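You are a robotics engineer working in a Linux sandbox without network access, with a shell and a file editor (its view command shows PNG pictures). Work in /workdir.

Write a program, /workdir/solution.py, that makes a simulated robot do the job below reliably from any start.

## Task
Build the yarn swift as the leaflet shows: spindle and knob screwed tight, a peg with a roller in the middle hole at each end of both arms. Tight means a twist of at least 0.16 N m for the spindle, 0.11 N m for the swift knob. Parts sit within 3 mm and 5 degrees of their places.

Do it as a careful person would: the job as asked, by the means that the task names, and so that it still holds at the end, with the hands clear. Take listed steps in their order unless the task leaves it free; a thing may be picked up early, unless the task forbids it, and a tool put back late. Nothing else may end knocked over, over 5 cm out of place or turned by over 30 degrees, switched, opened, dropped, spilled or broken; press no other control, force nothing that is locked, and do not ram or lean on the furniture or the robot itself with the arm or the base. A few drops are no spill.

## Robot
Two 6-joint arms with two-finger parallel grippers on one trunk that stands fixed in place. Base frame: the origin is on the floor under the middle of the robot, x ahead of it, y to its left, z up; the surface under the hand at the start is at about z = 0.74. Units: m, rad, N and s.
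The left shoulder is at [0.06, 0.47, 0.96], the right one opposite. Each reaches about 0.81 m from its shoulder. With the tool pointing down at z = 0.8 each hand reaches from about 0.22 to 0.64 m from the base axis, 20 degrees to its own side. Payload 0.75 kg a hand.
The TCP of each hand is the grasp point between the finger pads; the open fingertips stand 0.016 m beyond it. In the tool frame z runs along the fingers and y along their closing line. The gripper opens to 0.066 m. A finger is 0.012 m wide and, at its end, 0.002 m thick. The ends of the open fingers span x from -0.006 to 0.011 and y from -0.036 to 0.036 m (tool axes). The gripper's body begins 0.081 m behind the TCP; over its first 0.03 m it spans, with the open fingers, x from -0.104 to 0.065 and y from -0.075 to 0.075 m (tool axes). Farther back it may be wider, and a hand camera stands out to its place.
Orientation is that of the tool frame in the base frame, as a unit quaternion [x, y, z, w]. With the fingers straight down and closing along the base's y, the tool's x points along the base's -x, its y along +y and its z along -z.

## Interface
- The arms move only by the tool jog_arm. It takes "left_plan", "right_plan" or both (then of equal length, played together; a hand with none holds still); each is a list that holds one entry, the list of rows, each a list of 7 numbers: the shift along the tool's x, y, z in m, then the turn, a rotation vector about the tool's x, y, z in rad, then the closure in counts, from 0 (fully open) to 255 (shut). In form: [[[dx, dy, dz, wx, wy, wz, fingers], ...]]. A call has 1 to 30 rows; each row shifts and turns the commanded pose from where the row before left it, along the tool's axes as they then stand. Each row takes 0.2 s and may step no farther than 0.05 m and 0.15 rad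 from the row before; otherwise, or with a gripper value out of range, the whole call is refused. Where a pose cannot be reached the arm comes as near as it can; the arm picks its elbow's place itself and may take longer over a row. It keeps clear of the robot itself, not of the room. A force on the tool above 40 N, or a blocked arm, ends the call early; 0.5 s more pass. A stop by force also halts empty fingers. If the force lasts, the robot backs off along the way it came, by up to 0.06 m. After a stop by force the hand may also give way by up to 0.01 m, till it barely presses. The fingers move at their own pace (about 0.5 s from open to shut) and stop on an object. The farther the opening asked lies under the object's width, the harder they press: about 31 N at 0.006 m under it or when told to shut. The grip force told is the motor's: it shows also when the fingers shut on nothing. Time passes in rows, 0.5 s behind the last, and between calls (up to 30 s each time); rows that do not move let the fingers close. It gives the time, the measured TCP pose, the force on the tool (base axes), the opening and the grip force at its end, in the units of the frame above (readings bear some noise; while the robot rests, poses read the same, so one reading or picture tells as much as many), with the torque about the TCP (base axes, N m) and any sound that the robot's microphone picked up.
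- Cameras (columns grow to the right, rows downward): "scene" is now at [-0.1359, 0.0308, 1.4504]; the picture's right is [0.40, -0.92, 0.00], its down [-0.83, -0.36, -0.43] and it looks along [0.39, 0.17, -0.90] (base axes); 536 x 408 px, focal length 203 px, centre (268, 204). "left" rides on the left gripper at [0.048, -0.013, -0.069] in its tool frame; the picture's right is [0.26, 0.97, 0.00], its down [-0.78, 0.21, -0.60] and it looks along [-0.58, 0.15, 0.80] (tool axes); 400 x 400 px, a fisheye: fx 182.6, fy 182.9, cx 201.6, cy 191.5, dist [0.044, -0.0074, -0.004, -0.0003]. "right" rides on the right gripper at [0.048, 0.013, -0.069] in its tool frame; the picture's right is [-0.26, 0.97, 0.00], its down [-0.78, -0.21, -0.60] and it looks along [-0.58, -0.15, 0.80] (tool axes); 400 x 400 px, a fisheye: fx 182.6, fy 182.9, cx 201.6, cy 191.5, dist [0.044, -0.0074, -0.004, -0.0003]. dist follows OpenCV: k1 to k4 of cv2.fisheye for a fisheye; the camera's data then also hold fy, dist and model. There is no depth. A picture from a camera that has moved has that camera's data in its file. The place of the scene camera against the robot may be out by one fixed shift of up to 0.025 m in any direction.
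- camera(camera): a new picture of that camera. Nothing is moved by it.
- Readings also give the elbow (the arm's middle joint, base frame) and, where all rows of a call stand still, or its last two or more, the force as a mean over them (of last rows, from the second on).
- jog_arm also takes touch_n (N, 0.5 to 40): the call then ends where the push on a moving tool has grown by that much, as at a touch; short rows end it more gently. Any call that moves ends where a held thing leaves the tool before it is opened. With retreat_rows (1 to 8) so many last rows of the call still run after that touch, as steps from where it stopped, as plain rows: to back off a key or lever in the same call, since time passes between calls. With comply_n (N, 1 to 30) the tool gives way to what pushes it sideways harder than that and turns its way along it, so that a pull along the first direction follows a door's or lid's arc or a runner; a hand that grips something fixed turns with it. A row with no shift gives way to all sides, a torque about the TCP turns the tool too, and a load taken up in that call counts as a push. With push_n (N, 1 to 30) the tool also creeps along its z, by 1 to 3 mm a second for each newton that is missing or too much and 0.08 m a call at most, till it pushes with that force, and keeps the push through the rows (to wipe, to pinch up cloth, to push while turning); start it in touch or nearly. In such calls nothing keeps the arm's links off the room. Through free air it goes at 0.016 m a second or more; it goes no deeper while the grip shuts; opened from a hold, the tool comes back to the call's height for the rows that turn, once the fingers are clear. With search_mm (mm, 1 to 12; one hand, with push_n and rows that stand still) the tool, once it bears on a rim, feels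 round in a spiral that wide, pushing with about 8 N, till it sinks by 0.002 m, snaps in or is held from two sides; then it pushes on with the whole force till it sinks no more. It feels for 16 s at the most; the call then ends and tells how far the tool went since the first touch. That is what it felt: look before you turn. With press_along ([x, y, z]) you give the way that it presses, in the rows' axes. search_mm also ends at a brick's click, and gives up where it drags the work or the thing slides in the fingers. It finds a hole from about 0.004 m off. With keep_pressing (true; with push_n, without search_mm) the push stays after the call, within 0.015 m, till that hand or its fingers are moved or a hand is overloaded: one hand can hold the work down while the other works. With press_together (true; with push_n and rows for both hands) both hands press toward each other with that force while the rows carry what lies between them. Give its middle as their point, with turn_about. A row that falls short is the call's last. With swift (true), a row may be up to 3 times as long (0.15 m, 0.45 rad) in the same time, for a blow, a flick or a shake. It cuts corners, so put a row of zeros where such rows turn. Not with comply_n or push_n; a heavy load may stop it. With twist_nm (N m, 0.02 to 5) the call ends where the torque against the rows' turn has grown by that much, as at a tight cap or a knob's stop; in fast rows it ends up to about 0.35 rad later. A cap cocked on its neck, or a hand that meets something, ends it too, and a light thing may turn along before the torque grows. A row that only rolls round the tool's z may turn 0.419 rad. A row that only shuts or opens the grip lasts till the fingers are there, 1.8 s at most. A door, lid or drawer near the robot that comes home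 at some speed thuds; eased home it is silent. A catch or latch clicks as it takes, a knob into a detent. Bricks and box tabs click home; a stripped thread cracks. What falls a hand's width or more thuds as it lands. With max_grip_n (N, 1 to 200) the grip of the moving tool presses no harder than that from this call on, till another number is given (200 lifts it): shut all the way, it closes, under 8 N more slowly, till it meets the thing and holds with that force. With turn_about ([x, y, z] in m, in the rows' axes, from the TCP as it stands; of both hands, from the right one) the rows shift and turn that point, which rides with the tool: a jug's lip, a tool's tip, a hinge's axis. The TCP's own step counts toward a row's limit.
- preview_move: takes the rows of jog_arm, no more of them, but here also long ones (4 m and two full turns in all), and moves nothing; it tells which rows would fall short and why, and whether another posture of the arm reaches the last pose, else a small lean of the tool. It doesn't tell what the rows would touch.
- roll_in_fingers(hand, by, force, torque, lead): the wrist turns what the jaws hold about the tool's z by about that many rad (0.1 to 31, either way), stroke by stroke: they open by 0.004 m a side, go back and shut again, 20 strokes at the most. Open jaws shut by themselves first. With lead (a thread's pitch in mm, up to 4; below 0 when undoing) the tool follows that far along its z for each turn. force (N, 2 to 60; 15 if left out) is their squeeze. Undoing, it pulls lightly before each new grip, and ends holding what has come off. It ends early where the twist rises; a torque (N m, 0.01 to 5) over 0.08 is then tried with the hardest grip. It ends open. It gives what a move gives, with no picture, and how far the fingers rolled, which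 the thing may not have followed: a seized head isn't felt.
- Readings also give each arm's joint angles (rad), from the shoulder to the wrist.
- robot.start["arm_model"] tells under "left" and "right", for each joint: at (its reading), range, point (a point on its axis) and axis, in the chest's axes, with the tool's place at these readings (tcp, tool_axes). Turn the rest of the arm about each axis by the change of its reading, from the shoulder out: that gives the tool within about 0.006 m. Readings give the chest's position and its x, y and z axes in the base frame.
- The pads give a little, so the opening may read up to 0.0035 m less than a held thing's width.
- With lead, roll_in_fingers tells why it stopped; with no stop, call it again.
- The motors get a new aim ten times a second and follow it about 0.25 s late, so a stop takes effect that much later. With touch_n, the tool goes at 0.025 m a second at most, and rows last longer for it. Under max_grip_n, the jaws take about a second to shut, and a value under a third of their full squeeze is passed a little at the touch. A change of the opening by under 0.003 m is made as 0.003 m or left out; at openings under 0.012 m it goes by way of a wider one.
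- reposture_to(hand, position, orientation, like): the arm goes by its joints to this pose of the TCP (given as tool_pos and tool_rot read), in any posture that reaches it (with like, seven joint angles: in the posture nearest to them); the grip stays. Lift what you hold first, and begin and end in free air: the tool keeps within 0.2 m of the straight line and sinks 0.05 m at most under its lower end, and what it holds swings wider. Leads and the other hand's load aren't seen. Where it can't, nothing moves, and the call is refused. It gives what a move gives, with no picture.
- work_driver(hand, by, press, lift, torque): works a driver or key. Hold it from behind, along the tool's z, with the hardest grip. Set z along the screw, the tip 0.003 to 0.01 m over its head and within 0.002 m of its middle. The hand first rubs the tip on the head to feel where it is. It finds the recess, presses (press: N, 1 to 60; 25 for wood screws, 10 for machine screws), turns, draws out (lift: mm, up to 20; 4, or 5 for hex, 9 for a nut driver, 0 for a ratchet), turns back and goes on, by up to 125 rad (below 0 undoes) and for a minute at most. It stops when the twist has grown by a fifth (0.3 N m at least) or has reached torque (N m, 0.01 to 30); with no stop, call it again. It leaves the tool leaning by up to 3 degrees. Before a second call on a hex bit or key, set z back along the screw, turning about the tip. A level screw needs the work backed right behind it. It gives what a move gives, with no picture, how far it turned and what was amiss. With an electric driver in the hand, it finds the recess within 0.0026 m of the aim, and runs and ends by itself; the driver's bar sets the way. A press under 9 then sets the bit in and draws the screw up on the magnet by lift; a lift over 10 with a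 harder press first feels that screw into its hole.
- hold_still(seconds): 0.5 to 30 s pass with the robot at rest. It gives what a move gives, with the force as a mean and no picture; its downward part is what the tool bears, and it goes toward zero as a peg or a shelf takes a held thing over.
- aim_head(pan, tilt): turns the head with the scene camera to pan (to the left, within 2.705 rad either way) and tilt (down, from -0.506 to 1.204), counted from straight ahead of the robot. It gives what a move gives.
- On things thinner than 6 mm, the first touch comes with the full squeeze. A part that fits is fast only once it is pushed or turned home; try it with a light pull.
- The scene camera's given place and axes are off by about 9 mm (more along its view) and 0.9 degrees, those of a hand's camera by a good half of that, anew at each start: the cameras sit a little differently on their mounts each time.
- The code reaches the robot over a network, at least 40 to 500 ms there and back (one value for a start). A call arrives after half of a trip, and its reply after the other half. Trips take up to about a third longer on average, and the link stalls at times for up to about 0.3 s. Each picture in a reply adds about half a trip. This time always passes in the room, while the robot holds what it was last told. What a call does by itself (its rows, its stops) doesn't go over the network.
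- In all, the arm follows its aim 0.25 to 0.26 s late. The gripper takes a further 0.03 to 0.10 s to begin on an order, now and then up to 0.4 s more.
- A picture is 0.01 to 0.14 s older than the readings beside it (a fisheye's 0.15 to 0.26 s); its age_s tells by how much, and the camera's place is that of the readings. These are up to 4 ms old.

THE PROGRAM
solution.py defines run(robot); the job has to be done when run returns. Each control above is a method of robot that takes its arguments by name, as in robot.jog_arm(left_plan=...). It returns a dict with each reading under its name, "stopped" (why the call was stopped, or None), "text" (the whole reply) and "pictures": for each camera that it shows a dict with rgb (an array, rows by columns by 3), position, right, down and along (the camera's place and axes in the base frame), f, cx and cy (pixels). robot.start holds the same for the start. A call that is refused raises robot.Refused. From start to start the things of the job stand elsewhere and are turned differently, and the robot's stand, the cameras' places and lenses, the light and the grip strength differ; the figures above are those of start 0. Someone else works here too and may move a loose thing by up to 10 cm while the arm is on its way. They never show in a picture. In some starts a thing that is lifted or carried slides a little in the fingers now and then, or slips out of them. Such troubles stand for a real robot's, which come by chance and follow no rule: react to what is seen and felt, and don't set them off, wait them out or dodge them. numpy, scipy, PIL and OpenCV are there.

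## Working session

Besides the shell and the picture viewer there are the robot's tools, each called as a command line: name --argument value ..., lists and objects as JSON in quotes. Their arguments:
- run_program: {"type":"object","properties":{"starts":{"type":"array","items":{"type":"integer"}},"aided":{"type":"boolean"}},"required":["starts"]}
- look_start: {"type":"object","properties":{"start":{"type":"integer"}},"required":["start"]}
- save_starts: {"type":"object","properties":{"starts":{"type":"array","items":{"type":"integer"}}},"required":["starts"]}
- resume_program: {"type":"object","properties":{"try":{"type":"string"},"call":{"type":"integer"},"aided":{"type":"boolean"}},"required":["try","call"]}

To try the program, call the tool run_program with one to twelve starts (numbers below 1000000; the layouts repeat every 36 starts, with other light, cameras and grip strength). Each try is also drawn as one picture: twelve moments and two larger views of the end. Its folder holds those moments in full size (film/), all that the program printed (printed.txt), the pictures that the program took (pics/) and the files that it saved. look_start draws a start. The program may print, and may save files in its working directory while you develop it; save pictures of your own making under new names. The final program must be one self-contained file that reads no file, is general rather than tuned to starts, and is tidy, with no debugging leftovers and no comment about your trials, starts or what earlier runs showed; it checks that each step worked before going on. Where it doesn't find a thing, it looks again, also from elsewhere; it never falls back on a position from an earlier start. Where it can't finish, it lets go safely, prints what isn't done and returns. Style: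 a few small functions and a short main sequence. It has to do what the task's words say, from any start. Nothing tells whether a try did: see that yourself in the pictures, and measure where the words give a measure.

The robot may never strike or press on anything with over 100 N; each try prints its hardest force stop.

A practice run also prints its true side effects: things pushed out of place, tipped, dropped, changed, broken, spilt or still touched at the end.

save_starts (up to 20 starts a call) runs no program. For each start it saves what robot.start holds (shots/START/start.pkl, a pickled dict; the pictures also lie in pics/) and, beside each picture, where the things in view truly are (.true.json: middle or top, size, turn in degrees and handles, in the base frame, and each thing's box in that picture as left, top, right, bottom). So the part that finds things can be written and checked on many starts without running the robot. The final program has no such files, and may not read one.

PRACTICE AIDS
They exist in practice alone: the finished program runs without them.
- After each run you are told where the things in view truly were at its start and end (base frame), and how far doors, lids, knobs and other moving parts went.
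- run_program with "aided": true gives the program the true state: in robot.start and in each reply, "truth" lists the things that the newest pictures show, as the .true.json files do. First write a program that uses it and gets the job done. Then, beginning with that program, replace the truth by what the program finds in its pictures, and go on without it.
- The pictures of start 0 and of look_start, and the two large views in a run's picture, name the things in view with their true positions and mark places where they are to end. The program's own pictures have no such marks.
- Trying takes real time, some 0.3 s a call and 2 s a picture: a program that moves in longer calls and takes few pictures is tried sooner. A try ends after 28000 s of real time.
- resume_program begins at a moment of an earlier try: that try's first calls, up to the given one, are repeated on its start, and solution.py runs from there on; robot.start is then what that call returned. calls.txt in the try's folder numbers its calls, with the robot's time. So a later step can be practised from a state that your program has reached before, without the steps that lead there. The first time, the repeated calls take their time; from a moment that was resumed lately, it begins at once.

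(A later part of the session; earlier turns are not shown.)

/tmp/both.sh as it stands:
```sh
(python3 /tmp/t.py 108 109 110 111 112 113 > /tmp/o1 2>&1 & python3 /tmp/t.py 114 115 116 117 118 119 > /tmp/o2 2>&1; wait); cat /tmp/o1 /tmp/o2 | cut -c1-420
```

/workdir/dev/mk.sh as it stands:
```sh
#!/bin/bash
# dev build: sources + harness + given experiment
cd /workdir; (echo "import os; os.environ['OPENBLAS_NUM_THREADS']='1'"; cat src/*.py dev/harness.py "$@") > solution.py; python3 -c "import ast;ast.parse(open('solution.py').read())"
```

```bash
cd /workdir && cat src/h_skills.py
```

```text
# ---------------------------------------------------------------- looking around

# Places of the hand (x, y and yaw in degrees) from which the cameras see all of the table.
POSTS = [(.34, .82, 0), (.48, .8, 90), (.5, .58, 90), (.58, .6, 0), (.33, .47, 0), (.48, .4, -90), (.55, .2, 0),
         (.43, .17, -90), (.32, .12, 0), (.32, -.05, 0), (.32, -.28, 0), (.45, -.33, 90), (.55, -.14, 0), (.42, -.12, 90)]
FAR_POSTS = [(.72, .7, -60), (.7, .15, -60), (.72, -.3, 20)]


def facing(arm, point, yaw=0., tilt=0.):
    """A pose with the fingers down, tilted away from the shoulder."""
    away = heading(point - shoulder(arm.side))
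    return frame(point) @ turned(Z, away) @ turned(Y, -tilt * DEG) @ turned(Z, yaw * DEG - away) @ DOWN


def park(arm):
    rest = facing(arm, np.array([.38, .12 + .48 * arm.side, .97]))
    if norm(gap(arm.pose, rest)[:3]) > .05:
        travel(arm, rest)


def go(arm, pose):
    """Clears the other hand away and moves this one to a pose in free air."""
    park(arm.other)
    travel(arm, pose)
    arm.regain_aim()


def calibrate(arm):
    """Finds the hand's camera, if need be with the fingers before other backgrounds."""
    def attempt():
        arm.regain_aim()
        if arm.find_camera():
            return True
        go(arm, facing(arm, np.array([.38, .15 + .35 * arm.side, .97]), arm.world.random.uniform(-90, 90)))

    persist(arm.world, attempt)


def look_from(world, x, y, yaw, needed=.7):
    """Seeks the missing parts from high over a place, or from as near to it as a hand comes."""
    arm = world.arms[int(y < 0)]
    away = np.array([max(x, .3), y, .96]) - shoulder(arm.side)
    poses = np.array([facing(arm, shoulder(arm.side) + unit(away) * reach, yaw, np.interp(reach, (.52, .72), (0, 45)))
                      for reach in min(norm(away), .7) - np.arange(0, .2, .02)])
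    go(arm, poses[np.argmax(Relief(world).room(apply(poses, np.vstack([HOUSING, TIP])), .03) > .02)])
    arm.grip(WIDE)
    view = arm.picture()
    world.follow(view)
    spot_missing(view, world, needed)
    tell_apart(view, world.all(BASE) + world.all(FOOT))
    tell_apart(view, world.all(PALE) + world.all(RED))
    return view


def find_missing(world):
    """Looks for missing parts where they last were, then all over the table, each round from other places."""
    for needed, shift in ((.7, (-.02, .03, 25)), (.62, (.03, -.04, -25)), (.55, (-.05, 0, 50))):
        last_seen = [(*part.centre[:2], yaw) for yaw in (0, 80) for part in world.known() if part.missing]
        for post in last_seen[:4] + POSTS[::-1] + FAR_POSTS:
            missing = [part.kind for part in world.parts if part.missing]
            if not missing:
                return True
            say('MISSING', missing)  #dev
            look_from(world, *np.add(post, shift), needed)
    raise DeadEnd(f"the {missing[0]} is not to be found")


# ---------------------------------------------------------------- handling a part

GRIPPED = spread(.8, .3, .6, .2, .5, .3)  # how far a part may shift as the fingers shut on it
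IN_FINGERS = spread(.25, .03, .25, .05, .25, .05)  # and then between two looks
IN_SEAT = spread(.5, .5, 1.5, 1, 1, 1)
PLAY = {BASE: 1.5 * ON_TABLE, RACK: 2 * ON_TABLE, FOOT: spread(.1, .1, 0, 0, 0, .7),
        PALE: spread(.1, .1, 0, .4, .4, 3), RED: spread(.1, .1, 0, .2, .2, .7)}
ENGAGED = {FOOT: 18, ROLLER: 40}  # mm past its entry from which a part slides home by itself, if not 8
RETRIES = np.array([(0, 0), (1.5, 0), (-1.5, 0), (0, 1.5), (0, -1.5)]) * MM  # shifts across the tool


class Seat:
    """Where a part belongs on another one, or on the table; entry is the height in mm at which they first meet."""

    def __init__(self, parent, local, entry=0.):
        self.parent, self.local, self.entry = parent, local, entry * MM

    pose = Node.pose
    beside, stages = np.eye(4), []  # where a part enters and what it passes through, against its final pose

    def over(self, pose, height):
        """A pose drawn back along the seat's axis."""
        return frame(height * (self.pose[:3, 2] if self.parent else Z)) @ pose

    def miss(self, part):
        """The step from the nearest of the part's right poses to its actual one."""
        return min((gap(twin, part.pose) for twin in twins(part, self.pose)), key=norm)

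    def has(self, part):
        miss = self.miss(part)
        near = norm(miss[:3] / (3, 3, 5)) < (1 if self.parent else 5) * MM and norm(miss[3:5]) < 6 * DEG
        return near and part.parent is self.parent and not part.missing

    def receive(self, arm, tool):
        """Lowers the held part until the tool has this pose, feeling around where it catches.

        Tells if it is in, or so far in that it slides home by itself.
        """
        roller, height, stirs = arm.load.kind == ROLLER, height_over(arm, tool), 0
        guided = max(self.entry - ENGAGED.get(arm.load.kind, 8) * MM, 2.5 * MM) if self.parent else np.inf
        while height > 1.2 * MM:
            step = min(9 * MM, height + MM)
            arm.line(self.over(tool, height - step), .003)
            before, height = height, height_over(arm, tool)
            say('sink', 0, height / MM, mm(gap(self.over(tool, height), arm.pose)), arm.force)  #dev
            while before - height < .45 * step:
                if height < guided or stirs == 3:
                    return height < guided
                stirs += 1
                stir(arm, self.over(tool, height + MM), (3 + 2 * stirs if roller else 1.5 + stirs) * MM)
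                before, height = height, height_over(arm, tool)
                say('sink', stirs, height / MM, mm(gap(self.over(tool, height), arm.pose)), arm.force)  #dev
        arm.run(arm.joints_for(np.array([tool] * 3)), 4 if self.parent and not roller else 1)
        return True

    def expect(self, part):
        """Notes where a part should come to rest once it is let go."""
        pose = part.pose @ raised(DOWN, part.high[2]) if part.pose[2, 2] < -.7 else part.pose
        if self.parent:
            upright = turn_onto(pose[:3, 2], self.pose[:3, 2]) @ pose[:3, :3]
            part.put(self.parent, frame(self.pose[:3, 3], upright), IN_SEAT + abs(self.miss(part)[2]) * np.eye(6)[2] / 2)
        elif pose[2, 2] < .7:
            part.put(None, resting(part, part.centre, heading(pose[:3, 2]), True), spread(5, 5, .3, .5, .5, 5), part.centre)
        else:
            part.put(None, resting(part, part.centre, heading(pose[:3, 0]), 2 * (self.pose[2, 2] < -.7)), ON_TABLE)


def height_over(arm, tool):
    return apply(arm.pose, TIP)[2] - apply(tool, TIP)[2]


def stir(arm, tool, radius):
    """Circles and twists about a pose while pushing down lightly."""
    turns = np.arange(1, 25) * np.pi / 4
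    steps = np.c_[np.cos(turns), np.sin(turns), np.zeros((24, 3)), 8 * np.sin(turns * .6)]
    arm.run(arm.joints_for(nudge(tool, steps * radius * np.sin(turns / 6)[:, None])), 4)


def top_of(part):
    return max(apply(member.pose, solid.corners)[:, 2].max() for member in part.family() for solid in member.solids)


def unsettle(part, scale=1.):
    """Allows for the shifts that a touch brings about in all that is joined to this part."""
    for member in part.lineage()[-1].family():
        clamped = member.kind == FOOT and part.world.all(SPINDLE)[0].built_in
        if member.kind in PLAY and not clamped:
            member.loosen(scale * PLAY[member.kind])


def sees(arm, part, scale):
    """Looks whether a part is where it is thought to be; a larger shift is believed only if it fits clearly better."""
    world, view, held = arm.world, arm.picture(), part.parent in arm.world.arms
    doubt = IN_FINGERS if held else IN_SEAT * (not part.built_in) if part.parent or part.pose[2, 2] < .995 else ON_TABLE
    witnesses = [other for other in part.lineage() if other is part or other.kind == RACK]
    before, fits = world.memory(), []
    for more, belief in zip((0, 8, 25) if held else (0, 4, 10), (1, .72, .65)):
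        world.recall(before)
        part.loosen((scale + more) * doubt, TIP if held else None)
        if more and isinstance(part.parent, Part):
            unsettle(part, more / 4)
        found = max([other.found for other in world.follow(view) if other in witnesses], default=0)
        fits.append((found * belief, world.memory()))
        if found > (.65 if held else .5):
            break
    merit, memory = max(fits, key=lambda fit: fit[0])
    if merit != fits[0][0] or merit < .35: say('NOT SEEN' if merit < .35 else 'SHIFTED', part.kind, part.shown, [round(float(f[0]), 2) for f in fits])  #dev
    world.recall(memory if merit > .35 else fits[0][1])
    return merit > .35


def lose(part):
    """Gives a part up for lost, and with it the block that it stood in."""
    root = part.lineage()[-1]
    for member in root.family() if root.kind == RACK else [part]:
        member.missing = root.parent is None
    part.mishaps += 1
    raise Trouble(f"the {part.kind} is not where it was thought to be")


def see(arm, part, scale):
    if not sees(arm, part, scale):
        lose(part)
    if part.found < .6: say('WEAK', part.kind, part.shown, part.found, __import__('sys')._getframe(1).f_code.co_name, getattr(part.parent, 'kind', part.parent and 'held'))  #dev


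def see_from_both_sides(arm, part):
    above = arm.pose
    for side in (1, -1):
        arm.line(above @ frame((.01, side * .045, 0)))
        sees(arm, part, 0)
    arm.line(above)


def watch(arm, part):
    """Looks from the side at what the other hand holds, whose own camera hardly sees it tip in the fingers."""
    world, holder = arm.world, arm.other.pose
    corners = apply(holder, np.vstack([HOUSING, TIP])) / MM + 30 * np.array([X, Y, -X, -Y])[:, None]
    hand = Body([Solid(np.vstack(corners), "finger", step=999)], np.eye(4))
    posts, cost = [], []
    for distance, swing, tilt in itertools.product((.18, .21, .24, .28), (0, -.35, .35, -.7, .7), (20, 35, 50)):
        sight = rot((heading(part.centre - shoulder(arm.side)) + swing) * Z) @ X
        posts.append(facing(arm, part.centre - distance * sight + .11 * Z, heading(sight) / DEG, tilt))
        cost.append(10 * distance - 3 * abs(sight @ holder[:3, 1]))
    cost = np.array(cost) + strain(arm, np.array(posts), WIDE, Relief(world, more=[hand]))
    for best in np.argsort(cost)[:8]:
        if cost[best] < 4 and not arm.load and len(way := way_to(arm, posts[best], [hand])):
            arm.grip(WIDE)
            arm.run(way)
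            before = world.memory()
            if not sees(arm, part, 12):
                world.recall(before)
            say('WATCHED', cost[best], [int(x) for x in np.unravel_index(best, (4, 5, 3))], part.shown, part.found, mm(gap(before[1][world.nodes.index(part)]['local'], part.local)))  #dev
            return arm.run(way[::-1])


def withdrawn(tool, height):
    """A pose of the tool raised along its pads."""
    across = tool[:3, 1]
    return frame(np.multiply.outer(height, unit(Z - across[2] * across))) @ tool


def check_posture(arm, part):
    """Tries from close by the other ways in which a part may rest, since from afar a squat one looks alike in all."""
    world, view = arm.world, arm.picture()
    poses = [resting(part, part.centre, yaw, lying) for lying, yaws in postures(part) for yaw in yaws]
    merit, before = part.found + .05, world.memory()
    best = before
    for pose in poses:
        if pose[:3, 2] @ part.pose[:3, 2] < .9:
            part.put(None, pose, 4 * ON_TABLE, part.centre)
            if world.fit(view, [part], merit):
                merit, best = part.found, world.memory()
            say('POSTURE', pose[2, 2], heading(pose[:3, 2]) / DEG, part.found, merit)  #dev
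            world.recall(before)
    if best is not before:
        world.recall(best)
        raise Trouble(f"the {part.kind} lies another way")


def reach_for(arm, part, hold, grasp):
    """Brings the open fingers down around a part."""
    over = min(top_of(part) - apply(part.pose @ grasp, TIP)[2], .035) + .012
    arm.grip(hold.width + 16 * MM)
    go(arm, raised(part.pose @ grasp, over + .04))
    see(arm, part, 0)
    if part.kind in (SLEEVE, THRUST, WASHER, KNOB) and part.handled and not part.parent:
        check_posture(arm, part)
    for trust in (1, .5):
        arm.approach(withdrawn(part.pose @ grasp, over), trust)
    see(arm, part, .3)
    part.handled = True
    for height in (.009, .004, 0):
        arm.line(withdrawn(part.pose @ grasp, height), .005, .5 if height else 0)
        say('at grasp', (apply(arm.pose, TIP) - apply(part.pose @ grasp, TIP)) / MM)  #dev
        if height_over(arm, part.pose @ grasp) > height + 5 * MM:
            part.mishaps += 1
            raise Trouble(f"the fingers have met something beside the {part.kind}")


def squared(part, hold, tool):
    """The pose of a part once the shutting pads have centred it and turned its long axis their way."""
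    across, axis = tool[:3, 1], part.pose[:3, 0 if hold.point[0] else 2]
    held = min(apply(part.pose, hold.point * [(1, 1, 1), (-1, 1, 1)]), key=lambda point: norm(point - tool[:3, 3]))
    turn = turn_onto(axis, unit(axis - axis @ across * across))
    return frame(held - (held - tool[:3, 3]) @ across * across, turn) @ frame(-held) @ part.pose


def lift(arm, part):
    """Lifts a gripped part, first drawing it out if it lies under the robot's plate; gives how far it slid in the fingers."""
    points, gripped = lattice(part.low, part.high, .02), part.local
    inside = PLATE.high[:2] + .015 - abs(apply(part.pose, points)[:, :2])
    if (under := inside[(inside > 0).all(1), 0]).size:
        arm.line(frame((under.max(), 0, .008)) @ arm.pose, .005)
    arm.line(raised(arm.pose, .035), .005)
    sees(arm, part, 0)
    return norm(apply(part.local - gripped, points), axis=1).max()


def take(arm, part, hold, grasp):
    """Grips a part and lifts it; if it slides in the fingers, it goes back on the table."""
    reach_for(arm, part, hold, grasp)
    arm.grip(0)
    say('GRIP', part.kind, arm.opening / MM)  #dev
    unsettle(part)
    if abs(arm.opening + 1.5 * MM - hold.width) > 4 * MM:
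        lose(part)
    place, tool = Seat(part.parent, part.local), arm.pose
    part.put(arm, squared(part, hold, tool), GRIPPED, TIP)
    if lift(arm, part) > .012 and not place.parent:
        arm.line(raised(arm.pose, -height_over(arm, tool)), .005)
        let_go(arm, part, place)
        raise Trouble(f"the {part.kind} slides in the fingers")


def line_up(arm, part, seat, twin, shift):
    """Holds the part just over its seat; gives the tool's pose with the part in place."""
    for attempt in range(7):
        if seat.parent and attempt > 1:
            unsettle(seat.parent, .25)
        (see if seat.parent else sees)(arm, part, 1)
        if seat.parent and seat.parent.lineage()[-1].missing:
            raise Trouble("the swift is not where it was")
        tool = seat.pose @ twin @ inv(part.local)
        aside = shift @ [np.cross(tool[:3, 1], -Z), tool[:3, 1]]
        tool, miss = frame(aside) @ tool, apply(inv(seat.pose), (part.pose @ inv(twin))[:3, 3] - aside)
        say('LINE UP', miss / MM, gap(seat.pose, part.pose @ inv(twin))[3:] / DEG)  #dev
        if attempt > 1 and norm(miss[:2]) < (.5 + .12 * attempt) * MM or attempt and not seat.parent:
            break
        arm.approach(seat.over(tool, seat.entry + (.004 if attempt else .012)), 1 / min(attempt + 1, 3))
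    return tool


def let_go(arm, part, seat):
    """Opens the fingers, draws the hand up and sees where the part has come to rest."""
    arm.line(arm.pose)
    seat.expect(part)
    unsettle(part)
    arm.grip(arm.opening + 14 * MM)
    arm.line(withdrawn(arm.pose, .055), .01)
    see(arm, part, 0)


def placings(part, seat, relief):
    """The strain of putting a held part on its seat, for each twin pose."""
    tools = np.array([twins(part, seat.pose @ stage) for stage in (np.eye(4), *seat.stages)]) @ inv(part.local)
    costs = strain(part.parent, raised(tools, 0 if seat.parent else .005), part.parent.opening + 12 * MM, relief)
    taken = not seat.parent and not relief.bare_under(part, seat.pose, 0)
    return costs[0] + costs[1:].sum(0).clip(0, 8) + NEVER * taken


def put_down(arm, part, seat):
    """Takes the held part to its seat and lowers it, each time a little elsewhere until it goes in."""
    cost = placings(part, seat, Relief(arm.world, but=part.family()))
    if cost.min() >= NEVER:
        raise Trouble(f"the {part.kind} cannot be put in place as it is held")
    twin = seat.beside @ inv(seat.pose) @ twins(part, seat.pose)[cost.argmin()]
    go(arm, seat.over(seat.pose @ twin @ inv(part.local), seat.entry + .035))
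    for shift in RETRIES:
        if seat.parent and part.kind in (SPINDLE, PEG, ROLLER):
            sees(arm, part, 1)
            watch(arm.other, part)
        if seat.parent and part.kind == ROLLER:  # from straight above, it hides its peg
            seat.parent.loosen(spread(0, 0, 0, .7, .7, 0))
            see_from_both_sides(arm, seat.parent)
        if seat.receive(arm, line_up(arm, part, seat, twin, shift)):
            let_go(arm, part, seat)
            say('PLACED', part.kind, mm(seat.miss(part)))  #dev
            return
        say('RETRY', part.kind)  #dev
        arm.line(seat.over(arm.pose, seat.entry + .025 - seat.miss(part)[2]), .005)
        part.loosen(GRIPPED * (1, 1, 1, 1, 6, 1), TIP)
        unsettle(seat.parent)
    raise Trouble(f"the {part.kind} does not go in")


def easiest(seats, cost):
    if not seats:
        raise DeadEnd("there is no room on the table")
    return min(seats, key=cost)


def set_aside(arm):
    """Puts what a hand holds on the table or back into the peg block, wherever that is easiest."""
    world, part, rack = arm.world, arm.load, arm.world.all(RACK)[0]
    relief = Relief(world, but=part.family())
    seats = [Seat(None, place) for place in stopovers(part, relief)]
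    if part.kind in (PEG, SPINDLE):
        seats += [Seat(rack, hole, 18) for hole in free_holes(rack, world.known())]
    put_down(arm, part, easiest(seats, lambda seat: placings(part, seat, relief).min()))


def back_off(world):
    """After a mishap, lifts the hands clear and gives up for lost what they no longer hold."""
    for arm in world.arms:
        if arm.load:
            arm.take_in(arm.robot.hold_still(seconds=1))
        if (part := arm.load) and arm.opening < EMPTY:
            part.put(None, resting(part, part.centre, heading(part.pose[:3, 0])), ON_TABLE)
            part.missing = True
        if not arm.load and arm.closure == 255:
            arm.grip(arm.opening + 12 * MM)
        if arm.pose[2, 3] < .94:
            arm.run(arm.joints_for(withdrawn(arm.pose, [.01, .02, .03, .04])).clip(LOWEST + .15, HIGHEST))
        arm.regain_aim()
    unsettle(world.all(BASE)[0])


def persist(world, attempt, times=8):
    """Repeats an attempt until it tells that its work is done, backing off after each mishap."""
    trouble = None
    for _ in range(times):
        try:
            if trouble:
                back_off(world)
            trouble = None
            if attempt():
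                return
        except Trouble as mishap:
            trouble = mishap
            say('TROUBLE', trouble)  #dev
    raise DeadEnd(trouble or "it does not come out right")


def push_off_plate(part):
    """Pushes a part that lies too close to the robot's plate away from it, with the shut fingertips."""
    world, (x, y, _) = part.world, part.centre
    behind = frame((x - part.high[1] - .014, y, TABLE + .006))
    ways = [(arm, behind @ turned(Y, tilt * DEG) @ turned(Z, yaw) @ DOWN @ frame(-TIP))
            for arm in world.arms for tilt in (10, 20, 30, 40) for yaw in (0, np.pi)]
    relief = Relief(world, but=[part])
    cost = [strain(arm, tool[None], 0, relief)[0] for arm, tool in ways]
    if x > .25 or min(cost) >= NEVER:
        raise DeadEnd(f"no hand can get the {part.kind} to its place")
    arm, tool = ways[np.argmin(cost)]
    go(arm, frame((.04, 0, .1)) @ tool)
    arm.grip(0)
    for shift in ((.01, 0, .04), (0, 0, .015), (0, 0, 0), (.28 - x, 0, 0), (.275 - x, 0, .06)):
        arm.line(frame(shift) @ tool, .005)
    part.missing = True


def make_way(part, goal, waiting):
    """Moves aside as little as it takes for a hand to get at a part, but none of those that are waiting for that."""
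    world, waiting = part.world, [*waiting, *part.lineage()]
    block = [member for other in world.known(but=waiting) if other.kind == RACK for member in other.family()]
    small = [other for other in world.known(but=waiting) if other.parent is None and other.kind not in OBLONG]
    for others in (small, block, small + block):
        cost, *_, grasp, _ = route(part, goal, without=others)
        if cost < NEVER:
            break
    else:
        return fetch_from_under_arms(part, goal) or push_off_plate(part)
    points = apply(part.pose @ grasp, np.vstack([HOUSING, finger_points(WIDE)]))
    hand = Body([Solid(points[points[:, 2] < TABLE + .11] / MM, "finger", step=999)], np.eye(4))
    for other in others:
        if other.parent is None and Relief(world, but=world.known(but=other.family())).room(points, .01) < 4 * MM:
            relief = Relief(world, but=other.family(), more=[hand, Body(part.solids, goal)])
            first = holds(other, other.pose, Relief(world, but=other.family())).min(2)
            say('MAKE WAY', other.kind)  #dev
            seats = [Seat(None, place) for place in stopovers(other, relief)]
            bring(other, easiest(seats, lambda seat: (first + holds(other, seat.pose, relief).min(2)).min()), waiting)


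def bring(part, seat, waiting=()):
    """Gets a part to its seat, from wherever it is, and the peg block back if that had to make way."""
    world, goals = part.world, []
    block, homes = world.all(RACK)[0], []

    def attempt():
        part.seat = seat
        if part.parent not in world.arms:
            find_missing(world)
            if seat.has(part):
                return True
            cost, arm, hold, grasp, stop = route(part, seat.pose)
            if cost >= NEVER:
                homes.append(Seat(None, block.pose))
                make_way(part, seat.pose, waiting)
                return False
            goals[:] = [seat if stop is None else Seat(None, stop)] * 3
            take(arm, part, hold, grasp)
        if goals:
            put_down(part.parent, part, goals.pop())
        else:
            set_aside(part.parent)
        return seat.has(part)

    persist(world, attempt, 12)
    if homes and part is not block:
        bring(block, homes[0])
    checkpoint(world, 'done ' + part.kind)  #dev


def stack(part, seat):
    """Brings a part to a seat on which it is to stay."""
    bring(part, seat)
    part.build_in(seat.local[2, 3])
```

```bash
cd /workdir && cat src/i_work.py src/j_main.py; cat dev/harness.py; cat dev/l; ls runs/056_start2065 runs/055_start2022
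```

```text
# ---------------------------------------------------------------- screwing, pressing and turning

SWING = 2.6  # rad that the wrist turns to either side


def stroke(arm, part, level, push, idle, goal, step):
    """Grips a screw part anew and turns it clockwise until the twist beyond the idle one reaches the goal.

    Gives the highest such twist that was felt steadily, and adds the readings of free running to idle.
    """
    def tools(angles):
        point = np.r_[part.pose[:2, 3], part.parent.pose[2, 3] + level]
        return frame(point) @ turned(Z, heading(point - shoulder(arm.side)) + angles) @ DOWN @ frame(-TIP)

    loose = HOLDS[part.kind][0].width + 16 * MM
    if norm(apply(arm.pose, TIP) - apply(tools(0), TIP)) > .01:
        go(arm, raised(tools(SWING), .1))
        arm.grip(loose)
        see(arm, part, 0)
    else:
        arm.run(arm.joints_for(raised(tools(np.arange(SWING, arm.joints[5] - .14, -.14)[::-1]), .003)))
    arm.approach(raised(tools(SWING), .02), .5)
    see(arm, part, .3)
    arm.approach(tools(SWING), .5)
    arm.grip(0)
    angle, best, heavy = SWING, 0., 0.
    while angle > step - SWING and best < goal and heavy < 1.2:
        arm.run(arm.joints_for(tools(angle - step * np.array([1, 2, 3]) / 3)), push)
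        angle, twist = angle - step, arm.twist - np.median(idle)
        if twist > .07:
            twist = arm.steady_twist() - np.median(idle)
        if twist > .06:
            best, heavy, step = max(best, twist), heavy + step, .1
            say('twist', angle, twist, arm.force, (apply(arm.pose, TIP)[2] - TABLE) / MM)  #dev
        elif not heavy:
            idle.append(arm.twist)
    say('STROKE', part.kind, part.local[2, 3] / MM, 'turned', SWING - angle, 'idle', np.median(idle), 'best', best, arm.force, (apply(arm.pose, TIP)[2] - TABLE) / MM, arm.opening / MM)  #dev
    arm.line(arm.pose)
    arm.grip(loose)
    unsettle(part)
    return best


def screw_tight(arm, part, home, level, push, needed):
    """Screws a part down to its home height until two strokes have felt more than the needed twist."""
    idle, twists = [.04], []

    def attempt():
        goal, left = needed + max(.065 - .01 * len(twists), .01), part.local[2, 3] - home * MM
        twists.append(stroke(arm, part, level * MM, push, idle, goal, .1 if twists else .25 if left < 2 * MM else .42))
        if twists[-1] < .1:
            twists.clear()
            part.local = raised(part.local, -np.clip(left, 0, .8 * MM))
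        return sum(twist > goal for twist in twists) > 1 and part.local[2, 3] < (home + min(len(twists), 4)) * MM

    persist(arm.world, attempt, 20)
    arm.line(raised(arm.pose, top_of(part) + .02 - apply(arm.pose, TIP)[2]), .01)
    part.build_in(home * MM)
    sees(arm, part, .3)
    checkpoint(arm.world, 'tight ' + part.kind)  #dev


class Notch(Seat):
    """The foot's close seat in the base, which is too light to be felt for.

    The foot straddles the base beside the notch, dips one edge in, pushes the far wall along a little and is levelled.
    """

    beside, stages = frame(-7 * MM * Y), [raised(turned(X, -18 * DEG), .01)]
    dip = 5.5  # mm over its place; a little lower at each further try

    def receive(self, arm, tool):
        arm.line(raised(tool, .014), .003)
        say('astride', mm(gap(tool, arm.pose)), arm.force)  #dev
        if height_over(arm, tool) > .017:
            return False
        keys, edge = [(0, 14, 0), (0, self.dip, 18), (10, self.dip, 15), (15, self.dip - .5, 0)], np.array([0, 14, 10]) * MM
        self.dip = max(self.dip - 1.5, 2.5)
        course = np.vstack([np.linspace(*pair, 9)[1:] for pair in zip(keys, keys[1:])])
        steps = [frame(edge + (shift * Y + height * Z) * MM) @ turned(X, -roll * DEG) for shift, height, roll in course]
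        tools = self.pose @ steps @ frame(-edge) @ inv(self.pose) @ tool
        arm.run(arm.joints_for(tools))
        say('levelled', mm(gap(tools[-1], arm.pose)), arm.force)  #dev
        self.parent.local = frame(self.miss(arm.load)[:3] * (1, 1, 0)) @ self.parent.local
        return super().receive(arm, raised(tools[-1], -.005))


class Hole(Seat):
    """A peg's tight hole in one of the swift's arms, which dips under a push."""

    def __init__(self, bar, x):
        super().__init__(bar, at(4, 0, x), 16)

    def has(self, peg):
        """Whether the peg stands in the hole, deep or not."""
        miss = self.miss(peg)
        return peg.parent is self.parent and not peg.missing and norm(miss[:2]) < 4 * MM and norm(miss[3:5]) < 12 * DEG

    def bear_down(self, arm, tool, most, wiggle, beyond):
        """Pushes harder and harder toward this pose of the tool, going along with the dip; tells if the peg went in."""
        hub, mouth = apply(self.parent.pose, .01 * Z), apply(self.pose, .01 * Z)
        axis, turns = unit(np.cross(Z, mouth - hub)), np.arange(1, 13) * np.pi / 4
        leans = frame(R=rot(np.c_[np.cos(turns), np.sin(turns), 0 * turns] * np.sin(turns / 3)[:, None] * wiggle * DEG))

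        def dipped(degrees, height, lean=np.eye(4)):
            return frame(hub) @ turned(axis, degrees * DEG) @ frame(mouth - hub) @ lean @ frame(-mouth) @ raised(tool, height)

        proud = height_over(arm, tool)
        arm.run(arm.joints_for(dipped(np.linspace(1, 4.5, 6), proud)))
        for push in np.arange(2, most + 1, 1.5):
            dip = 5 + .15 * push
            arm.run(arm.joints_for(dipped(dip, height_over(arm, dipped(dip, 0)), leans)), push)
            proud = height_over(arm, dipped(dip, 0))
            say('press', push, proud / MM, arm.force, near_truth(self.pose[:3, 3]))  #dev
            if proud < -beyond or push > 6 and proud > 14.5 * MM:
                break
        arm.run(arm.joints_for(dipped(np.linspace(dip - 1, .5, 6), proud)))
        return proud < 14.5 * MM

    def receive(self, arm, tool):
        arm.line(raised(tool, 11 * MM), .003)
        return self.bear_down(arm, tool, most=14, wiggle=3, beyond=4 * MM)

    def expect(self, peg):
        peg.put(self.parent, raised(self.pose, MM), spread(.2, .2, 3, 1.5, 1.5, 0))


def press(peg, hole):
    """Pushes a peg, which the grip could not get all the way in, on with the shut fingertips."""
    world, top = peg.world, apply(hole.pose, peg.high * Z)
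    ways = [(arm, facing(arm, top, heading(top - shoulder(arm.side)) / DEG, tilt) @ frame(-TIP - X * min(tilt / 2, 4) * MM))
            for arm in world.arms for tilt in (0, 8, 16, 24, 32, 40)]
    relief = Relief(world, but=[peg])
    arm, tool = min(ways, key=lambda way: strain(way[0], raised(way[1], [.05]), 0, relief) + norm(way[0].pose[:3, 3] - top))

    def over_top(height):
        return frame(apply(peg.pose, peg.high * Z) - top + height * Z) @ tool

    go(arm, over_top(.035))
    arm.grip(WIDE)
    see_from_both_sides(arm, peg)
    say('PRESSED', mm(hole.miss(peg)), near_truth(top))  #dev
    if hole.miss(peg)[2] < 2.2 * MM or not hole.has(peg):
        return hole.has(peg)
    peg.mishaps += 1
    arm.grip(0)
    for trust in (1, .5):
        arm.approach(over_top(.025), trust)
    see(arm, peg, .3)
    arm.approach(over_top(.004), .5)
    arm.line(over_top(-.002), .002)
    hole.bear_down(arm, over_top(-hole.miss(peg)[2]), most=21.5, wiggle=.7, beyond=peg.mishaps * MM)
    arm.line(raised(tool, .045), .006)
    arm.grip(.03)
    hole.expect(peg)
    unsettle(peg)
    see(arm, peg, 0)
    return False


def turn_arms(arm, pale, yaw):
    """Turns the swift's arms, one of them between the open fingers, to this heading on the base."""
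    def attempt():
        angle = wrap(yaw - heading(pale.local[:3, 0]))
        if abs(angle) < 3 * DEG:
            return True
        hub = frame(pale.pose[:3, 3]) @ turned(Z, heading(pale.pose[:3, 0]))
        cages = turned(Z, np.arange(4) * np.pi / 2)[:, None] @ frame((.075, 0, .011)) @ turned(Z, [0, np.pi]) @ DOWN @ frame(-TIP)
        arcs = hub @ turned(Z, angle * np.sin(np.linspace(0, np.pi / 2, int(abs(angle) / .06) + 4))) @ np.vstack(cages)[:, None]
        relief = Relief(arm.world)
        arc = arcs[np.argmin(strain(arm, arcs[:, 0], .045, relief) + strain(arm, raised(arcs, .1), .045, relief).max(1))]
        grasp = inv(pale.pose) @ arc[0]
        bar = pale if abs(grasp[0, 3]) > abs(grasp[1, 3]) else arm.world.all(RED)[0]
        go(arm, raised(arc[0], .05))
        arm.grip(.05)
        see(arm, bar, 0)
        arm.approach(raised(pale.pose @ grasp, .02), 1)
        arm.line(pale.pose @ grasp, .005)
        arm.grip(.031)
        pale.local = pale.local @ turned(Z, angle)
        arm.run(arm.joints_for(arc))
        arm.grip(.05)
        arm.line(raised(arm.pose, .05), .01)
        unsettle(pale)
        see(arm, bar, 0)
        say('TURNED', heading(pale.local[:3, 0]) / DEG)  #dev

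    persist(arm.world, attempt)


# ---------------------------------------------------------------- the place for the swift

def choose_site(base, foot):
    """A pose for the base where the arms can turn, both hands reach one end, and little has to be moved."""
    world = base.world
    small = [part for part in world.parts if part.kind not in OBLONG and part.parent is None]
    spots = lattice((.39, .04, TABLE), (.5, .34, TABLE), .01)
    sites = frame(spots)[:, None] @ turned(Z, np.arange(-200, -20, 7.5) * DEG)
    fixed, everything = Relief(world, but=[base, foot, *small, *world.all(SPINDLE)]), Relief(world, but=[base, *small])
    sweep = np.vstack(apply(turned(Z, np.arange(120) * 3 * DEG), lattice((.06, 0, .06), (.196, 0, .06), .02)))
    cost = 2. * ~everything.bare_under(base, sites, .02)
    for margin, price in ((.008, NEVER), (.016, 1), (.03, .3)):
        cost += price * ((fixed.room(spots[:, None] + sweep, margin) < 0)[:, None] | ~fixed.bare_under(base, sites, margin)
                         | ~fixed.bare_under(foot, sites @ at(0, 90), margin))
    offsets = abs(apply(inv(sites), np.array([part.centre for part in small]))[..., :2])
    cost += .4 * ((offsets.max(-1) < .19) & (offsets.min(-1) < .055)).sum(-1)
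    for point, side, reach in ((.15 * X, -1, .55), (0 * X, 1, .5)):
        cost += 12 * (norm((apply(sites, point[None]) - shoulder(side))[..., 0, :2], axis=-1) - reach).clip(0)
    say('SITE', cost.min(), mm(gap(np.eye(4), np.vstack(sites)[cost.argmin()])))  #dev
    if cost.min() >= NEVER:
        raise DeadEnd("there is no room for the swift")
    return np.vstack(sites)[cost.argmin()]


def built_before(part, site):
    """The pose that a loose part will have in the swift, and the relief once all that comes before it is in place."""
    places = [(BASE, at(0)), (FOOT, at(0, 90)), (SPINDLE, at(7)), (SLEEVE, at(36)), (THRUST, at(56)), (PALE, at(64)),
              (RED, at(64, 90)), (WASHER, at(84)), (KNOB, at(101))]
    places += [(kind, at(z, yaw) @ at(0, 0, 150)) for kind, z in ((PEG, 68), (ROLLER, 84)) for yaw in (90, 180, 270, 0)]
    bodies = [Body(SHAPES[kind], site @ local) for kind, local in places]
    turn = max(number for number, (kind, _) in enumerate(places) if kind == part.kind)
    return bodies[turn].pose, Relief(part.world, but=[part], more=bodies[:turn])


def lay_ready(part, goal, then, in_the_way=False):
    """Moves a part to where it will be easy to fetch in a later relief, unless it is that already and not in the way."""
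    first, last = holds(part, part.pose, Relief(part.world, but=[part])).min(2), holds(part, goal, then).min(2)
    staying = (holds(part, part.pose, then).min(2) + last).min() + NEVER * in_the_way
    if staying < 3:
        return
    places, best = stopovers(part, then), (staying, None)
    for place in places:
        there = holds(part, place, then).min(2)
        best = min(best, (min((first + there).min(), 5) / 2 + min((there + last).min(), 9 + there.min()), place), key=lambda way: way[0])
    say('ASIDE', part.kind, staying, len(places), best[0])  #dev
    if best[1] is not None:
        bring(part, Seat(None, best[1]))
    elif in_the_way:
        raise DeadEnd(f"there is no room to put the {part.kind} aside")


def clear_site(world, site):
    """Moves aside the parts that lie where the stand will be."""
    for part in world.parts[::-1]:
        if part.kind not in (BASE, PALE, RED, RACK) and part.parent is None:
            ground = CORNER + CELL * np.argwhere(heights_of([part]).T > TABLE + MM)
            x, y = abs((ground - site[:2, 3]) @ site[:2, :2]).T
            covered = (x < .145) & (y < .029) | (part.kind != FOOT) & ((y < .145) & (x < .029) | (np.hypot(x, y) < .075))
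            if covered.any():
                lay_ready(part, *built_before(part, site), in_the_way=True)


def fetch_from_under_arms(part, goal):
    """Turns the swift's arms away while a part under them is moved aside; tells if that was possible."""
    world, pale = part.world, part.world.all(PALE)[0]
    if not pale.built_in or part.parent or not part.seat.parent:
        return False
    before, standing, cost = pale.local, [Body(member.solids, member.pose) for member in pale.family()], {}
    for angle in (30, -30, 45, -45, 15, -15):
        pale.local = before @ turned(Z, angle * DEG)
        cost[heading(pale.local[:3, 0])] = route(part, part.seat.pose)[0]
    pale.local, yaw = before, min(cost, key=cost.get)
    say('UNDER ARMS', part.kind, np.array(list(cost.values())))  #dev
    if cost[yaw] < NEVER:
        turn_arms(world.arms[0], pale, yaw)
        lay_ready(part, goal, Relief(world, but=[part], more=standing), in_the_way=True)
        turn_arms(world.arms[0], pale, heading(before[:3, 0]))
    return cost[yaw] < NEVER


# ---------------------------------------------------------------- the job

def survey(world):
    """find the parts"""
    posts = list(POSTS)

    def attempt():
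        while posts:
            map_table(look_from(world, *posts.pop(0)), world)
        return find_missing(world)

    for arm in world.arms:
        calibrate(arm)
    persist(world, attempt)
    world.table = world.backdrop < TABLE + MM
    block = world.all(RACK)[0]
    if sum(peg.local[0, 3] for peg in world.all(PEG)) < 0:
        block.turn_round()


def lay_cross(world):
    """lay the cross foot on the base"""
    base, foot = world.all(BASE) + world.all(FOOT)
    site = choose_site(base, foot)
    clear_site(world, site)
    bring(base, Seat(None, site))
    if base.pose[:3, 0] @ site[:3, 0] < 0:
        base.turn_round()
    stack(foot, Notch(base, at(0, 90), 20))


def fit_spindle(world):
    """screw in the spindle"""
    base, spindle = world.all(BASE) + world.all(SPINDLE)
    bring(spindle, Seat(base, at(7), 10))
    screw_tight(world.arms[0], spindle, home=2, level=25, push=6, needed=.16)


def stack_arms(world):
    """put on the sleeve, the washers and the arms"""
    base, sleeve, thrust, pale, red, washer = (world.all(kind)[0] for kind in (BASE, SLEEVE, THRUST, PALE, RED, WASHER))
    stack(sleeve, Seat(base, at(36), 70))
    stack(thrust, Seat(base, at(56), 50))
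    for part in [washer, *world.all(KNOB), *world.all(ROLLER)]:
        persist(world, lambda: find_missing(world))
        lay_ready(part, *built_before(part, base.pose))
    stack(pale, Seat(base, at(64), 42))
    if pale.local[0, 0] < 0:
        pale.turn_round()
    stack(red, Seat(pale, at(0, 90), 42))
    stack(washer, Seat(base, at(84), 22))


def fit_knob(world):
    """screw on the knob"""
    base, knob = world.all(BASE) + world.all(KNOB)
    bring(knob, Seat(base, at(101), 5))
    screw_tight(world.arms[0], knob, home=94, level=99, push=3, needed=.11)


def fit_pegs(world):
    """press in the pegs"""
    pale, red = world.all(PALE) + world.all(RED)
    for quarter, peg in enumerate(sorted(world.all(PEG), key=lambda peg: norm(peg.centre - pale.centre))):
        turn_arms(world.arms[0], pale, -quarter * np.pi / 2)
        holes = [Hole(bar, x) for bar in (pale, red) for x in (-150, 150)]
        hole = max(holes, key=lambda hole: (inv(pale.parent.pose) @ hole.pose)[0, 3])
        persist(world, lambda: bring(peg, hole) or press(peg, hole), 4)


def fit_rollers(world):
    """put the rollers on the pegs"""
    pale, rollers = world.all(PALE)[0], world.all(ROLLER)
    for quarter in (3, 2, 1, 0):
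        turn_arms(world.arms[0], pale, -quarter * np.pi / 2)
        peg = max(world.all(PEG), key=lambda peg: (inv(pale.parent.pose) @ peg.pose)[0, 3])
        seat = Seat(peg, at(20 - peg.local[2, 3] / MM), 69)
        roller = min(rollers, key=lambda roller: holds(roller, roller.pose, Relief(world, but=[roller])).min())
        bring(roller, seat)
        rollers.remove(roller)
    turn_arms(world.arms[0], pale, 0)


def stand_clear(world):
    """set down whatever is still held and take the hands away"""
    def attempt():
        for arm in world.arms:
            if arm.load:
                set_aside(arm)
            park(arm)
        return True

    persist(world, attempt, 3)


STEPS = [survey, lay_cross, fit_spindle, stack_arms, fit_knob, fit_pegs, fit_rollers]


def run(robot):
    world, undone = World(), list(STEPS)
    for name in ("left", "right"):
        Arm(world, robot, name)
    try:
        try:
            while undone:
                undone[0](world)
                del undone[0]
        finally:
            stand_clear(world)
    except (Trouble, DeadEnd, robot.Refused) as reason:
        print(f"Stopped: {reason}. Not done:", "; ".join(step.__doc__ for step in undone or [stand_clear]))

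# ================================================================ development harness
import pickle, os, time, sys, traceback
np.set_printoptions(precision=1, suppress=True, linewidth=200)
class DEV: out=None; n=0; t=0; rgb=None; pic=0; notes=[]; truth={}; save=True; view=None
def say(*a):
    if DEV.out is None: DEV.out=open('log.txt','w')
    print('[%d %.0f]'%(DEV.n,DEV.t),*[round(float(x),3) if isinstance(x,(float,np.floating)) else x for x in a],file=DEV.out,flush=True)
def note(view,edges,found):
    if not DEV.save: return
    if DEV.view is not view: DEV.view=view; DEV.notes=[]
    DEV.notes.append((view.project(edges['point']),found)); k=3
    im=cv2.resize(((DEV.rgb/255.)**.8*255).astype(np.uint8)[:330,:,::-1],None,fx=k,fy=k,interpolation=cv2.INTER_CUBIC)
    for P,F in DEV.notes:
        for p,f in zip(np.round((P+.5)*k-.5).astype(int).tolist(),F): cv2.circle(im,p,1,(0,255,0) if f>.4 else (0,0,255),-1)
    os.makedirs('o',exist_ok=True); cv2.imwrite('o/%04d.jpg'%DEV.pic,im,[cv2.IMWRITE_JPEG_QUALITY,85])
class Logged:
    def __init__(s,robot):
        s._r=robot; s.start=robot.start; s.Refused=robot.Refused; s._f=open('log.pkl','wb'); s._keep('start',{},robot.start)
    def _keep(s,name,kw,r):
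        DEV.t=r.get('t',DEV.t); r=dict(r)
        if name=='camera':
            c=kw['camera']; DEV.rgb=r['pictures'][c]['rgb']; DEV.pic=DEV.n
            r['pictures']={c:{**r['pictures'][c],'rgb':cv2.imencode('.png',DEV.rgb)[1]}}
        if r.get('truth'): DEV.truth=r['truth']
        pickle.dump((name,kw,r),s._f); s._f.flush()
    def __getattr__(s,name):
        if name.startswith('_'): raise AttributeError(name)
        def call(**kw):
            r=getattr(s._r,name)(**kw); DEV.n+=1; s._keep(name,kw,r)
            more={k:v for k,v in kw.items() if not k.endswith('_plan')}
            extra=[l for l in r['text'].split('\n') if l and not l.startswith(('left_','right_','chest','head','t:','left joints','right joints','stopped'))]
            if name!='camera' and (more or extra or r['stopped']): say('CALL',name,more,r['stopped'],' | '.join(extra)[:500])
            return r
        return call
    def __reduce__(s): return (str,('robot',))
def mm(step): return np.r_[step[:3]/MM,step[3:]/DEG]
class Pick(pickle.Pickler):
    def persistent_id(s,o):
        if isinstance(o,Logged): return 'robot'
        if isinstance(o,type) and globals().get(o.__name__) is o and o.__module__==__name__: return 'class:'+o.__name__
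        if isinstance(o,View): return 'none'
        if isinstance(o,np.ndarray) and o.shape==GRID and getattr(DEV,'share',0):
            f=os.path.abspath('c/map%08x.npy'%__import__('zlib').crc32(o.tobytes()))
            os.path.exists(f) or np.save(f,o if o.dtype==bool else o.astype(np.float32)); return 'map:'+f
        if isinstance(o,list):
            for k,v in SHAPES.items():
                if v is o: return 'shape:'+k
class Unpick(pickle.Unpickler):
    def persistent_load(s,p):
        return s.robot if p=='robot' else None if p=='none' else np.load(p[4:]) if p[:4]=='map:' else globals()[p[6:]] if p[:5]=='class' else SHAPES[p[6:]]
def checkpoint(state,label=''):
    os.makedirs('c',exist_ok=True); say('CHECKPOINT',label)
    with open('c/%04d.pkl'%DEV.n,'wb') as f: Pick(f,1).dump(state)
def restore(path,robot):
    u=Unpick(open(path,'rb')); u.robot=robot; DEV.n=int(path[-8:-4]); return u.load()
def true_pose(t):
    if t['tilt']>45:
        R=rot(Z*t['yaw']*DEG)@rot(X*t['tilt']*DEG)
    else: R=rot(Z*t['yaw']*DEG)
    return frame(np.array(t['centre'])-R[:,2]*t['size'][2]/2,R)
def start_number(): return int(os.getcwd().split('start')[-1].split('_')[0])
def from_truth(world):
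    ts=pickle.load(open('/workdir/dev/allt.pkl','rb'))[start_number()%36]
    for t in ts:
        p=next((p for p in world.all(t['name']) if not p.known),None)
        if p: p.put(None,true_pose(t),spread(2,2,.5,.5,.5,5) if p.kind==SPINDLE else ON_TABLE*.5); p.loose=p.kind==SPINDLE
    t=sorted([t for t in ts if t['name']==PEG],key=lambda t:t['centre'][1])[2]
    world.all(RACK)[0].put(None,frame([*t['centre'][:2],TABLE],rot(Z*t['yaw']*DEG)),ON_TABLE)
    K={0:(.2,-.085),2:(.238,-.257),3:(.26,-.06),6:(.251,-.217),8:(.214,-.04)}
    if start_number()%36 in K: world.all(KNOB)[0].put(None,frame([*K[start_number()%36],TABLE]),ON_TABLE)
def report(world): say('SEEN',' '.join('%s:%.0f/%.2f'%(p.kind.split()[-1] if p.kind not in(PALE,RED,THRUST) else p.kind.split()[0],p.shown,p.found) for p in world.known() if p.shown>8))
_picture,_follow,_say=Arm.picture,World.follow,say
def _look(arm): arm.view=_picture(arm); return _follow(arm.world,arm.view)
def picture(self):
    os.makedirs('c',exist_ok=True)
    with open('c/%04d.pkl'%DEV.n,'wb') as f: Pick(f,1).dump(self.world)
    return _picture(self)
def follow(self,view):
    DEV.notes=[]; t=time.process_time(); r=_follow(self,view); report(self); say('  wobble',mm(view.camera.parent.local[:6]),'cpu',time.process_time()-t); return r
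Arm.picture,World.follow=picture,follow
class Enough(BaseException): pass
DEV.bad=0; DEV.limit=12
def say(*a):
    _say(*a); DEV.bad+={'TROUBLE':1,'MISSING':.15,'RETRY':.4}.get(a[0] if isinstance(a[0],str) else '',0)
    if DEV.bad>DEV.limit: DEV.bad=0; raise Enough('too much trouble')

def all_truth(): return DEV.truth if isinstance(DEV.truth,list) else sum(DEV.truth.values(),[])
def near_truth(p): return [(t['name'][:3],t['centre'],t['tilt']) if t['name']==PEG else t['tilt'] for t in all_truth() if t['name'] in(BASE,PALE) or t['name']==PEG and norm(t['centre'][:2]-p[:2])<.05]
def resume(robot,path):
    world=restore('/workdir/runs/'+path,robot)
    for A in world.arms: A.take_in(robot.start)
    return world
def run(robot):
    robot=Logged(robot); t0=time.time(); DEV.share=1
    if RESUME: world=resume(robot,RESUME)
    else: world=World(); Arm(world,robot,'left'); Arm(world,robot,'right')
    try:
        for step in STEPS[FIRST:LAST]:
            say('STEP',step.__name__,'real %.0f'%(time.time()-t0)); step(world); robot.camera(camera='scene'); checkpoint(world,'after '+step.__name__)
        stand_clear(world); robot.camera(camera='scene'); say('FINISHED','real %.0f'%(time.time()-t0))
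    except (Exception,Enough) as e:
        say('FAILED',traceback.format_exc()[-900:] if not isinstance(e,(Trouble,DeadEnd,Enough)) else e); print('FAILED',e)
RESUME,FIRST,LAST=None,0,None
#!/bin/bash
# l run start from to [grep -v pattern]
d=/workdir/runs/$(printf %03d $1)_start$2; awk -v a=$3 -v b=$4 '{n=substr($1,2)+0} n>=a&&n<=b' $d/log.txt | grep -v "wobble\|None stops so far\|reposture_to\|hold_still\|${5:-SEEN\|approach\|SPOT\|VOTES}" | sed 's/  */ /g; s/\[ /[/g' | cut -c1-${W:-200} | head -${H:-50}
runs/055_start2022:
c
o

runs/056_start2065:
c
o
```

```bash
cd /workdir && bash dev/mk.sh && wc -l solution.py && cat dev/ed.py && cat dev/lg dev/both.sh; df -h /workdir | tail -1; nproc
```

```text
2189 solution.py
def path(p): return p if p[0]=='/' else '/workdir/'+p if '/' in p else __import__('glob').glob('/workdir/src/%s*'%p)[0]
def sub(p,a,b,n=1):
    p=path(p); s=open(p).read(); assert s.count(a)==n,(s.count(a),a); open(p,'w').write(s.replace(a,b))
def span(p,a,b,new):
    p=path(p); s=open(p).read(); i=s.index(a); j=s.index(b,i+1) if b else len(s); open(p,'w').write(s[:i]+new+s[j:])
#!/bin/bash
# lg run start [grep -v pattern] 
d=/workdir/runs/$(printf %03d $1)_start$2; grep -v "wobble\|reposture_to\|${3:-SEEN}" $d/log.txt | cut -c1-${W:-220}; tail -n 6 $d/printed.txt
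# both.sh script args...: runs a script on two cores
s=$1; shift; a=(); b=(); i=0; for x in "$@"; do if ((i++ < $#/2)); then a+=($x); else b+=($x); fi; done
(python3 /workdir/dev/$s.py "${a[@]}" > /tmp/o1 2>&1 & python3 /workdir/dev/$s.py "${b[@]}" > /tmp/o2 2>&1; wait); cat /tmp/o1 /tmp/o2 | cut -c1-${W:-300}
/dev/vda        252G  9.0G   73G  11% /
2
```

run_program --starts '[3040]' --aided true

```text
start 3040: the program ran to its end; ended at 2230 s after 1320 calls; force stops 0; side effects: none; picture: runs/058_start3040/film.png
truly, at the start (base frame, m): swift base middle [0.395, 0.25, 0.75], turned 102.0 degrees; cross foot middle [0.566, 0.253, 0.75], turned -91.0 degrees; riser sleeve middle [0.359, -0.126, 0.75], turned 112.0 degrees; thrust washer middle [0.525, 0.049, 0.744], turned 157.0 degrees; pale arm middle [0.532, 0.604, 0.75], turned -13.0 degrees; red arm middle [0.514, 0.714, 0.75], turned -12.0 degrees; top washer middle [0.378, -0.311, 0.744], turned 168.0 degrees; wooden peg middle [0.5, -0.069, 0.786], turned -92.0 degrees; yarn roller middle [0.388, 0.052, 0.765], turned -101.0 degrees; wooden peg middle [0.499, -0.114, 0.786], turned -92.0 degrees; yarn roller middle [0.415, -0.003, 0.765], turned -99.0 degrees; wooden peg middle [0.497, -0.159, 0.786], turned -92.0 degrees; yarn roller middle [0.255, 0.013, 0.765], turned -109.0 degrees; wooden peg middle [0.496, -0.204, 0.786], turned -92.0 degrees; yarn roller middle [0.34, -0.068, 0.765], turned -101.0 degrees; spindle middle [0.623, 0.058, 0.751], turned -77.0 degrees
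truly, at the end (base frame, m): swift base middle [0.409, 0.138, 0.75], turned -149.0 degrees; cross foot middle [0.409, 0.138, 0.75], turned 122.0 degrees; pale arm middle [0.409, 0.138, 0.814], turned 30.0 degrees; red arm middle [0.409, 0.138, 0.814], turned 119.0 degrees; wooden peg middle [0.279, 0.064, 0.851], turned -91.0 degrees; yarn roller middle [0.54, 0.213, 0.849], turned 34.0 degrees; yarn roller middle [0.484, 0.007, 0.849], turned -36.0 degrees; yarn roller middle [0.279, 0.064, 0.849], turned -125.0 degrees; wooden peg middle [0.334, 0.269, 0.851], turned -153.0 degrees; yarn roller middle [0.334, 0.269, 0.849], turned 157.0 degrees; swift knob middle [0.409, 0.138, 0.844], turned -91.0 degrees; peg block middle [0.495, -0.118, 0.751], turned -92.0 degrees
```

```bash
cd /workdir; grep -E "TROUBLE|MISSING|RETRY|SHIFTED|NOT SEEN|STEP|FINISHED|FAILED|WEAK|GRIP (red|pale)|route (red|pale)" runs/058_start3040/log.txt | cut -c1-200
```

```text
[0 0] STEP survey real 0
[45 108] STEP lay_cross real 111
[90 183] WEAK swift base 303.931 0.54 let_go None
[104 205] SHIFTED cross foot 206.54 [0.0, 0.52]
[124 239] STEP fit_spindle real 239
[127 250] SHIFTED spindle 56.415 [0.0, 0.0, 0.49]
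[130 256] WEAK spindle 120.635 0.382 reach_for None
[135 264] TROUBLE stopped in row 8 (left hand): the held thing left the tool; the commanded pose is now the measured one
[139 269] MISSING ['spindle', 'peg block']
[142 275] MISSING ['spindle', 'peg block']
[149 298] WEAK spindle 73.569 0.598 reach_for None
[152 304] WEAK spindle 129.132 0.49 reach_for None
[399 684] STEP stack_arms real 700
[511 852] route pale arm 0.051 stop 0 left pitch 0.0 width 28.0
[522 872] GRIP pale arm 27.6
[526 879] SHIFTED pale arm 315.433 [0.41, 0.59]
[543 902] route red arm 0.398 stop 0 left pitch 10.0 width 28.0
[553 918] GRIP red arm 27.4
[611 1011] STEP fit_knob real 1058
[867 1409] STEP fit_pegs real 1809
[1108 1875] STEP fit_rollers real 2577
[1320 2230] FINISHED real 3191
```

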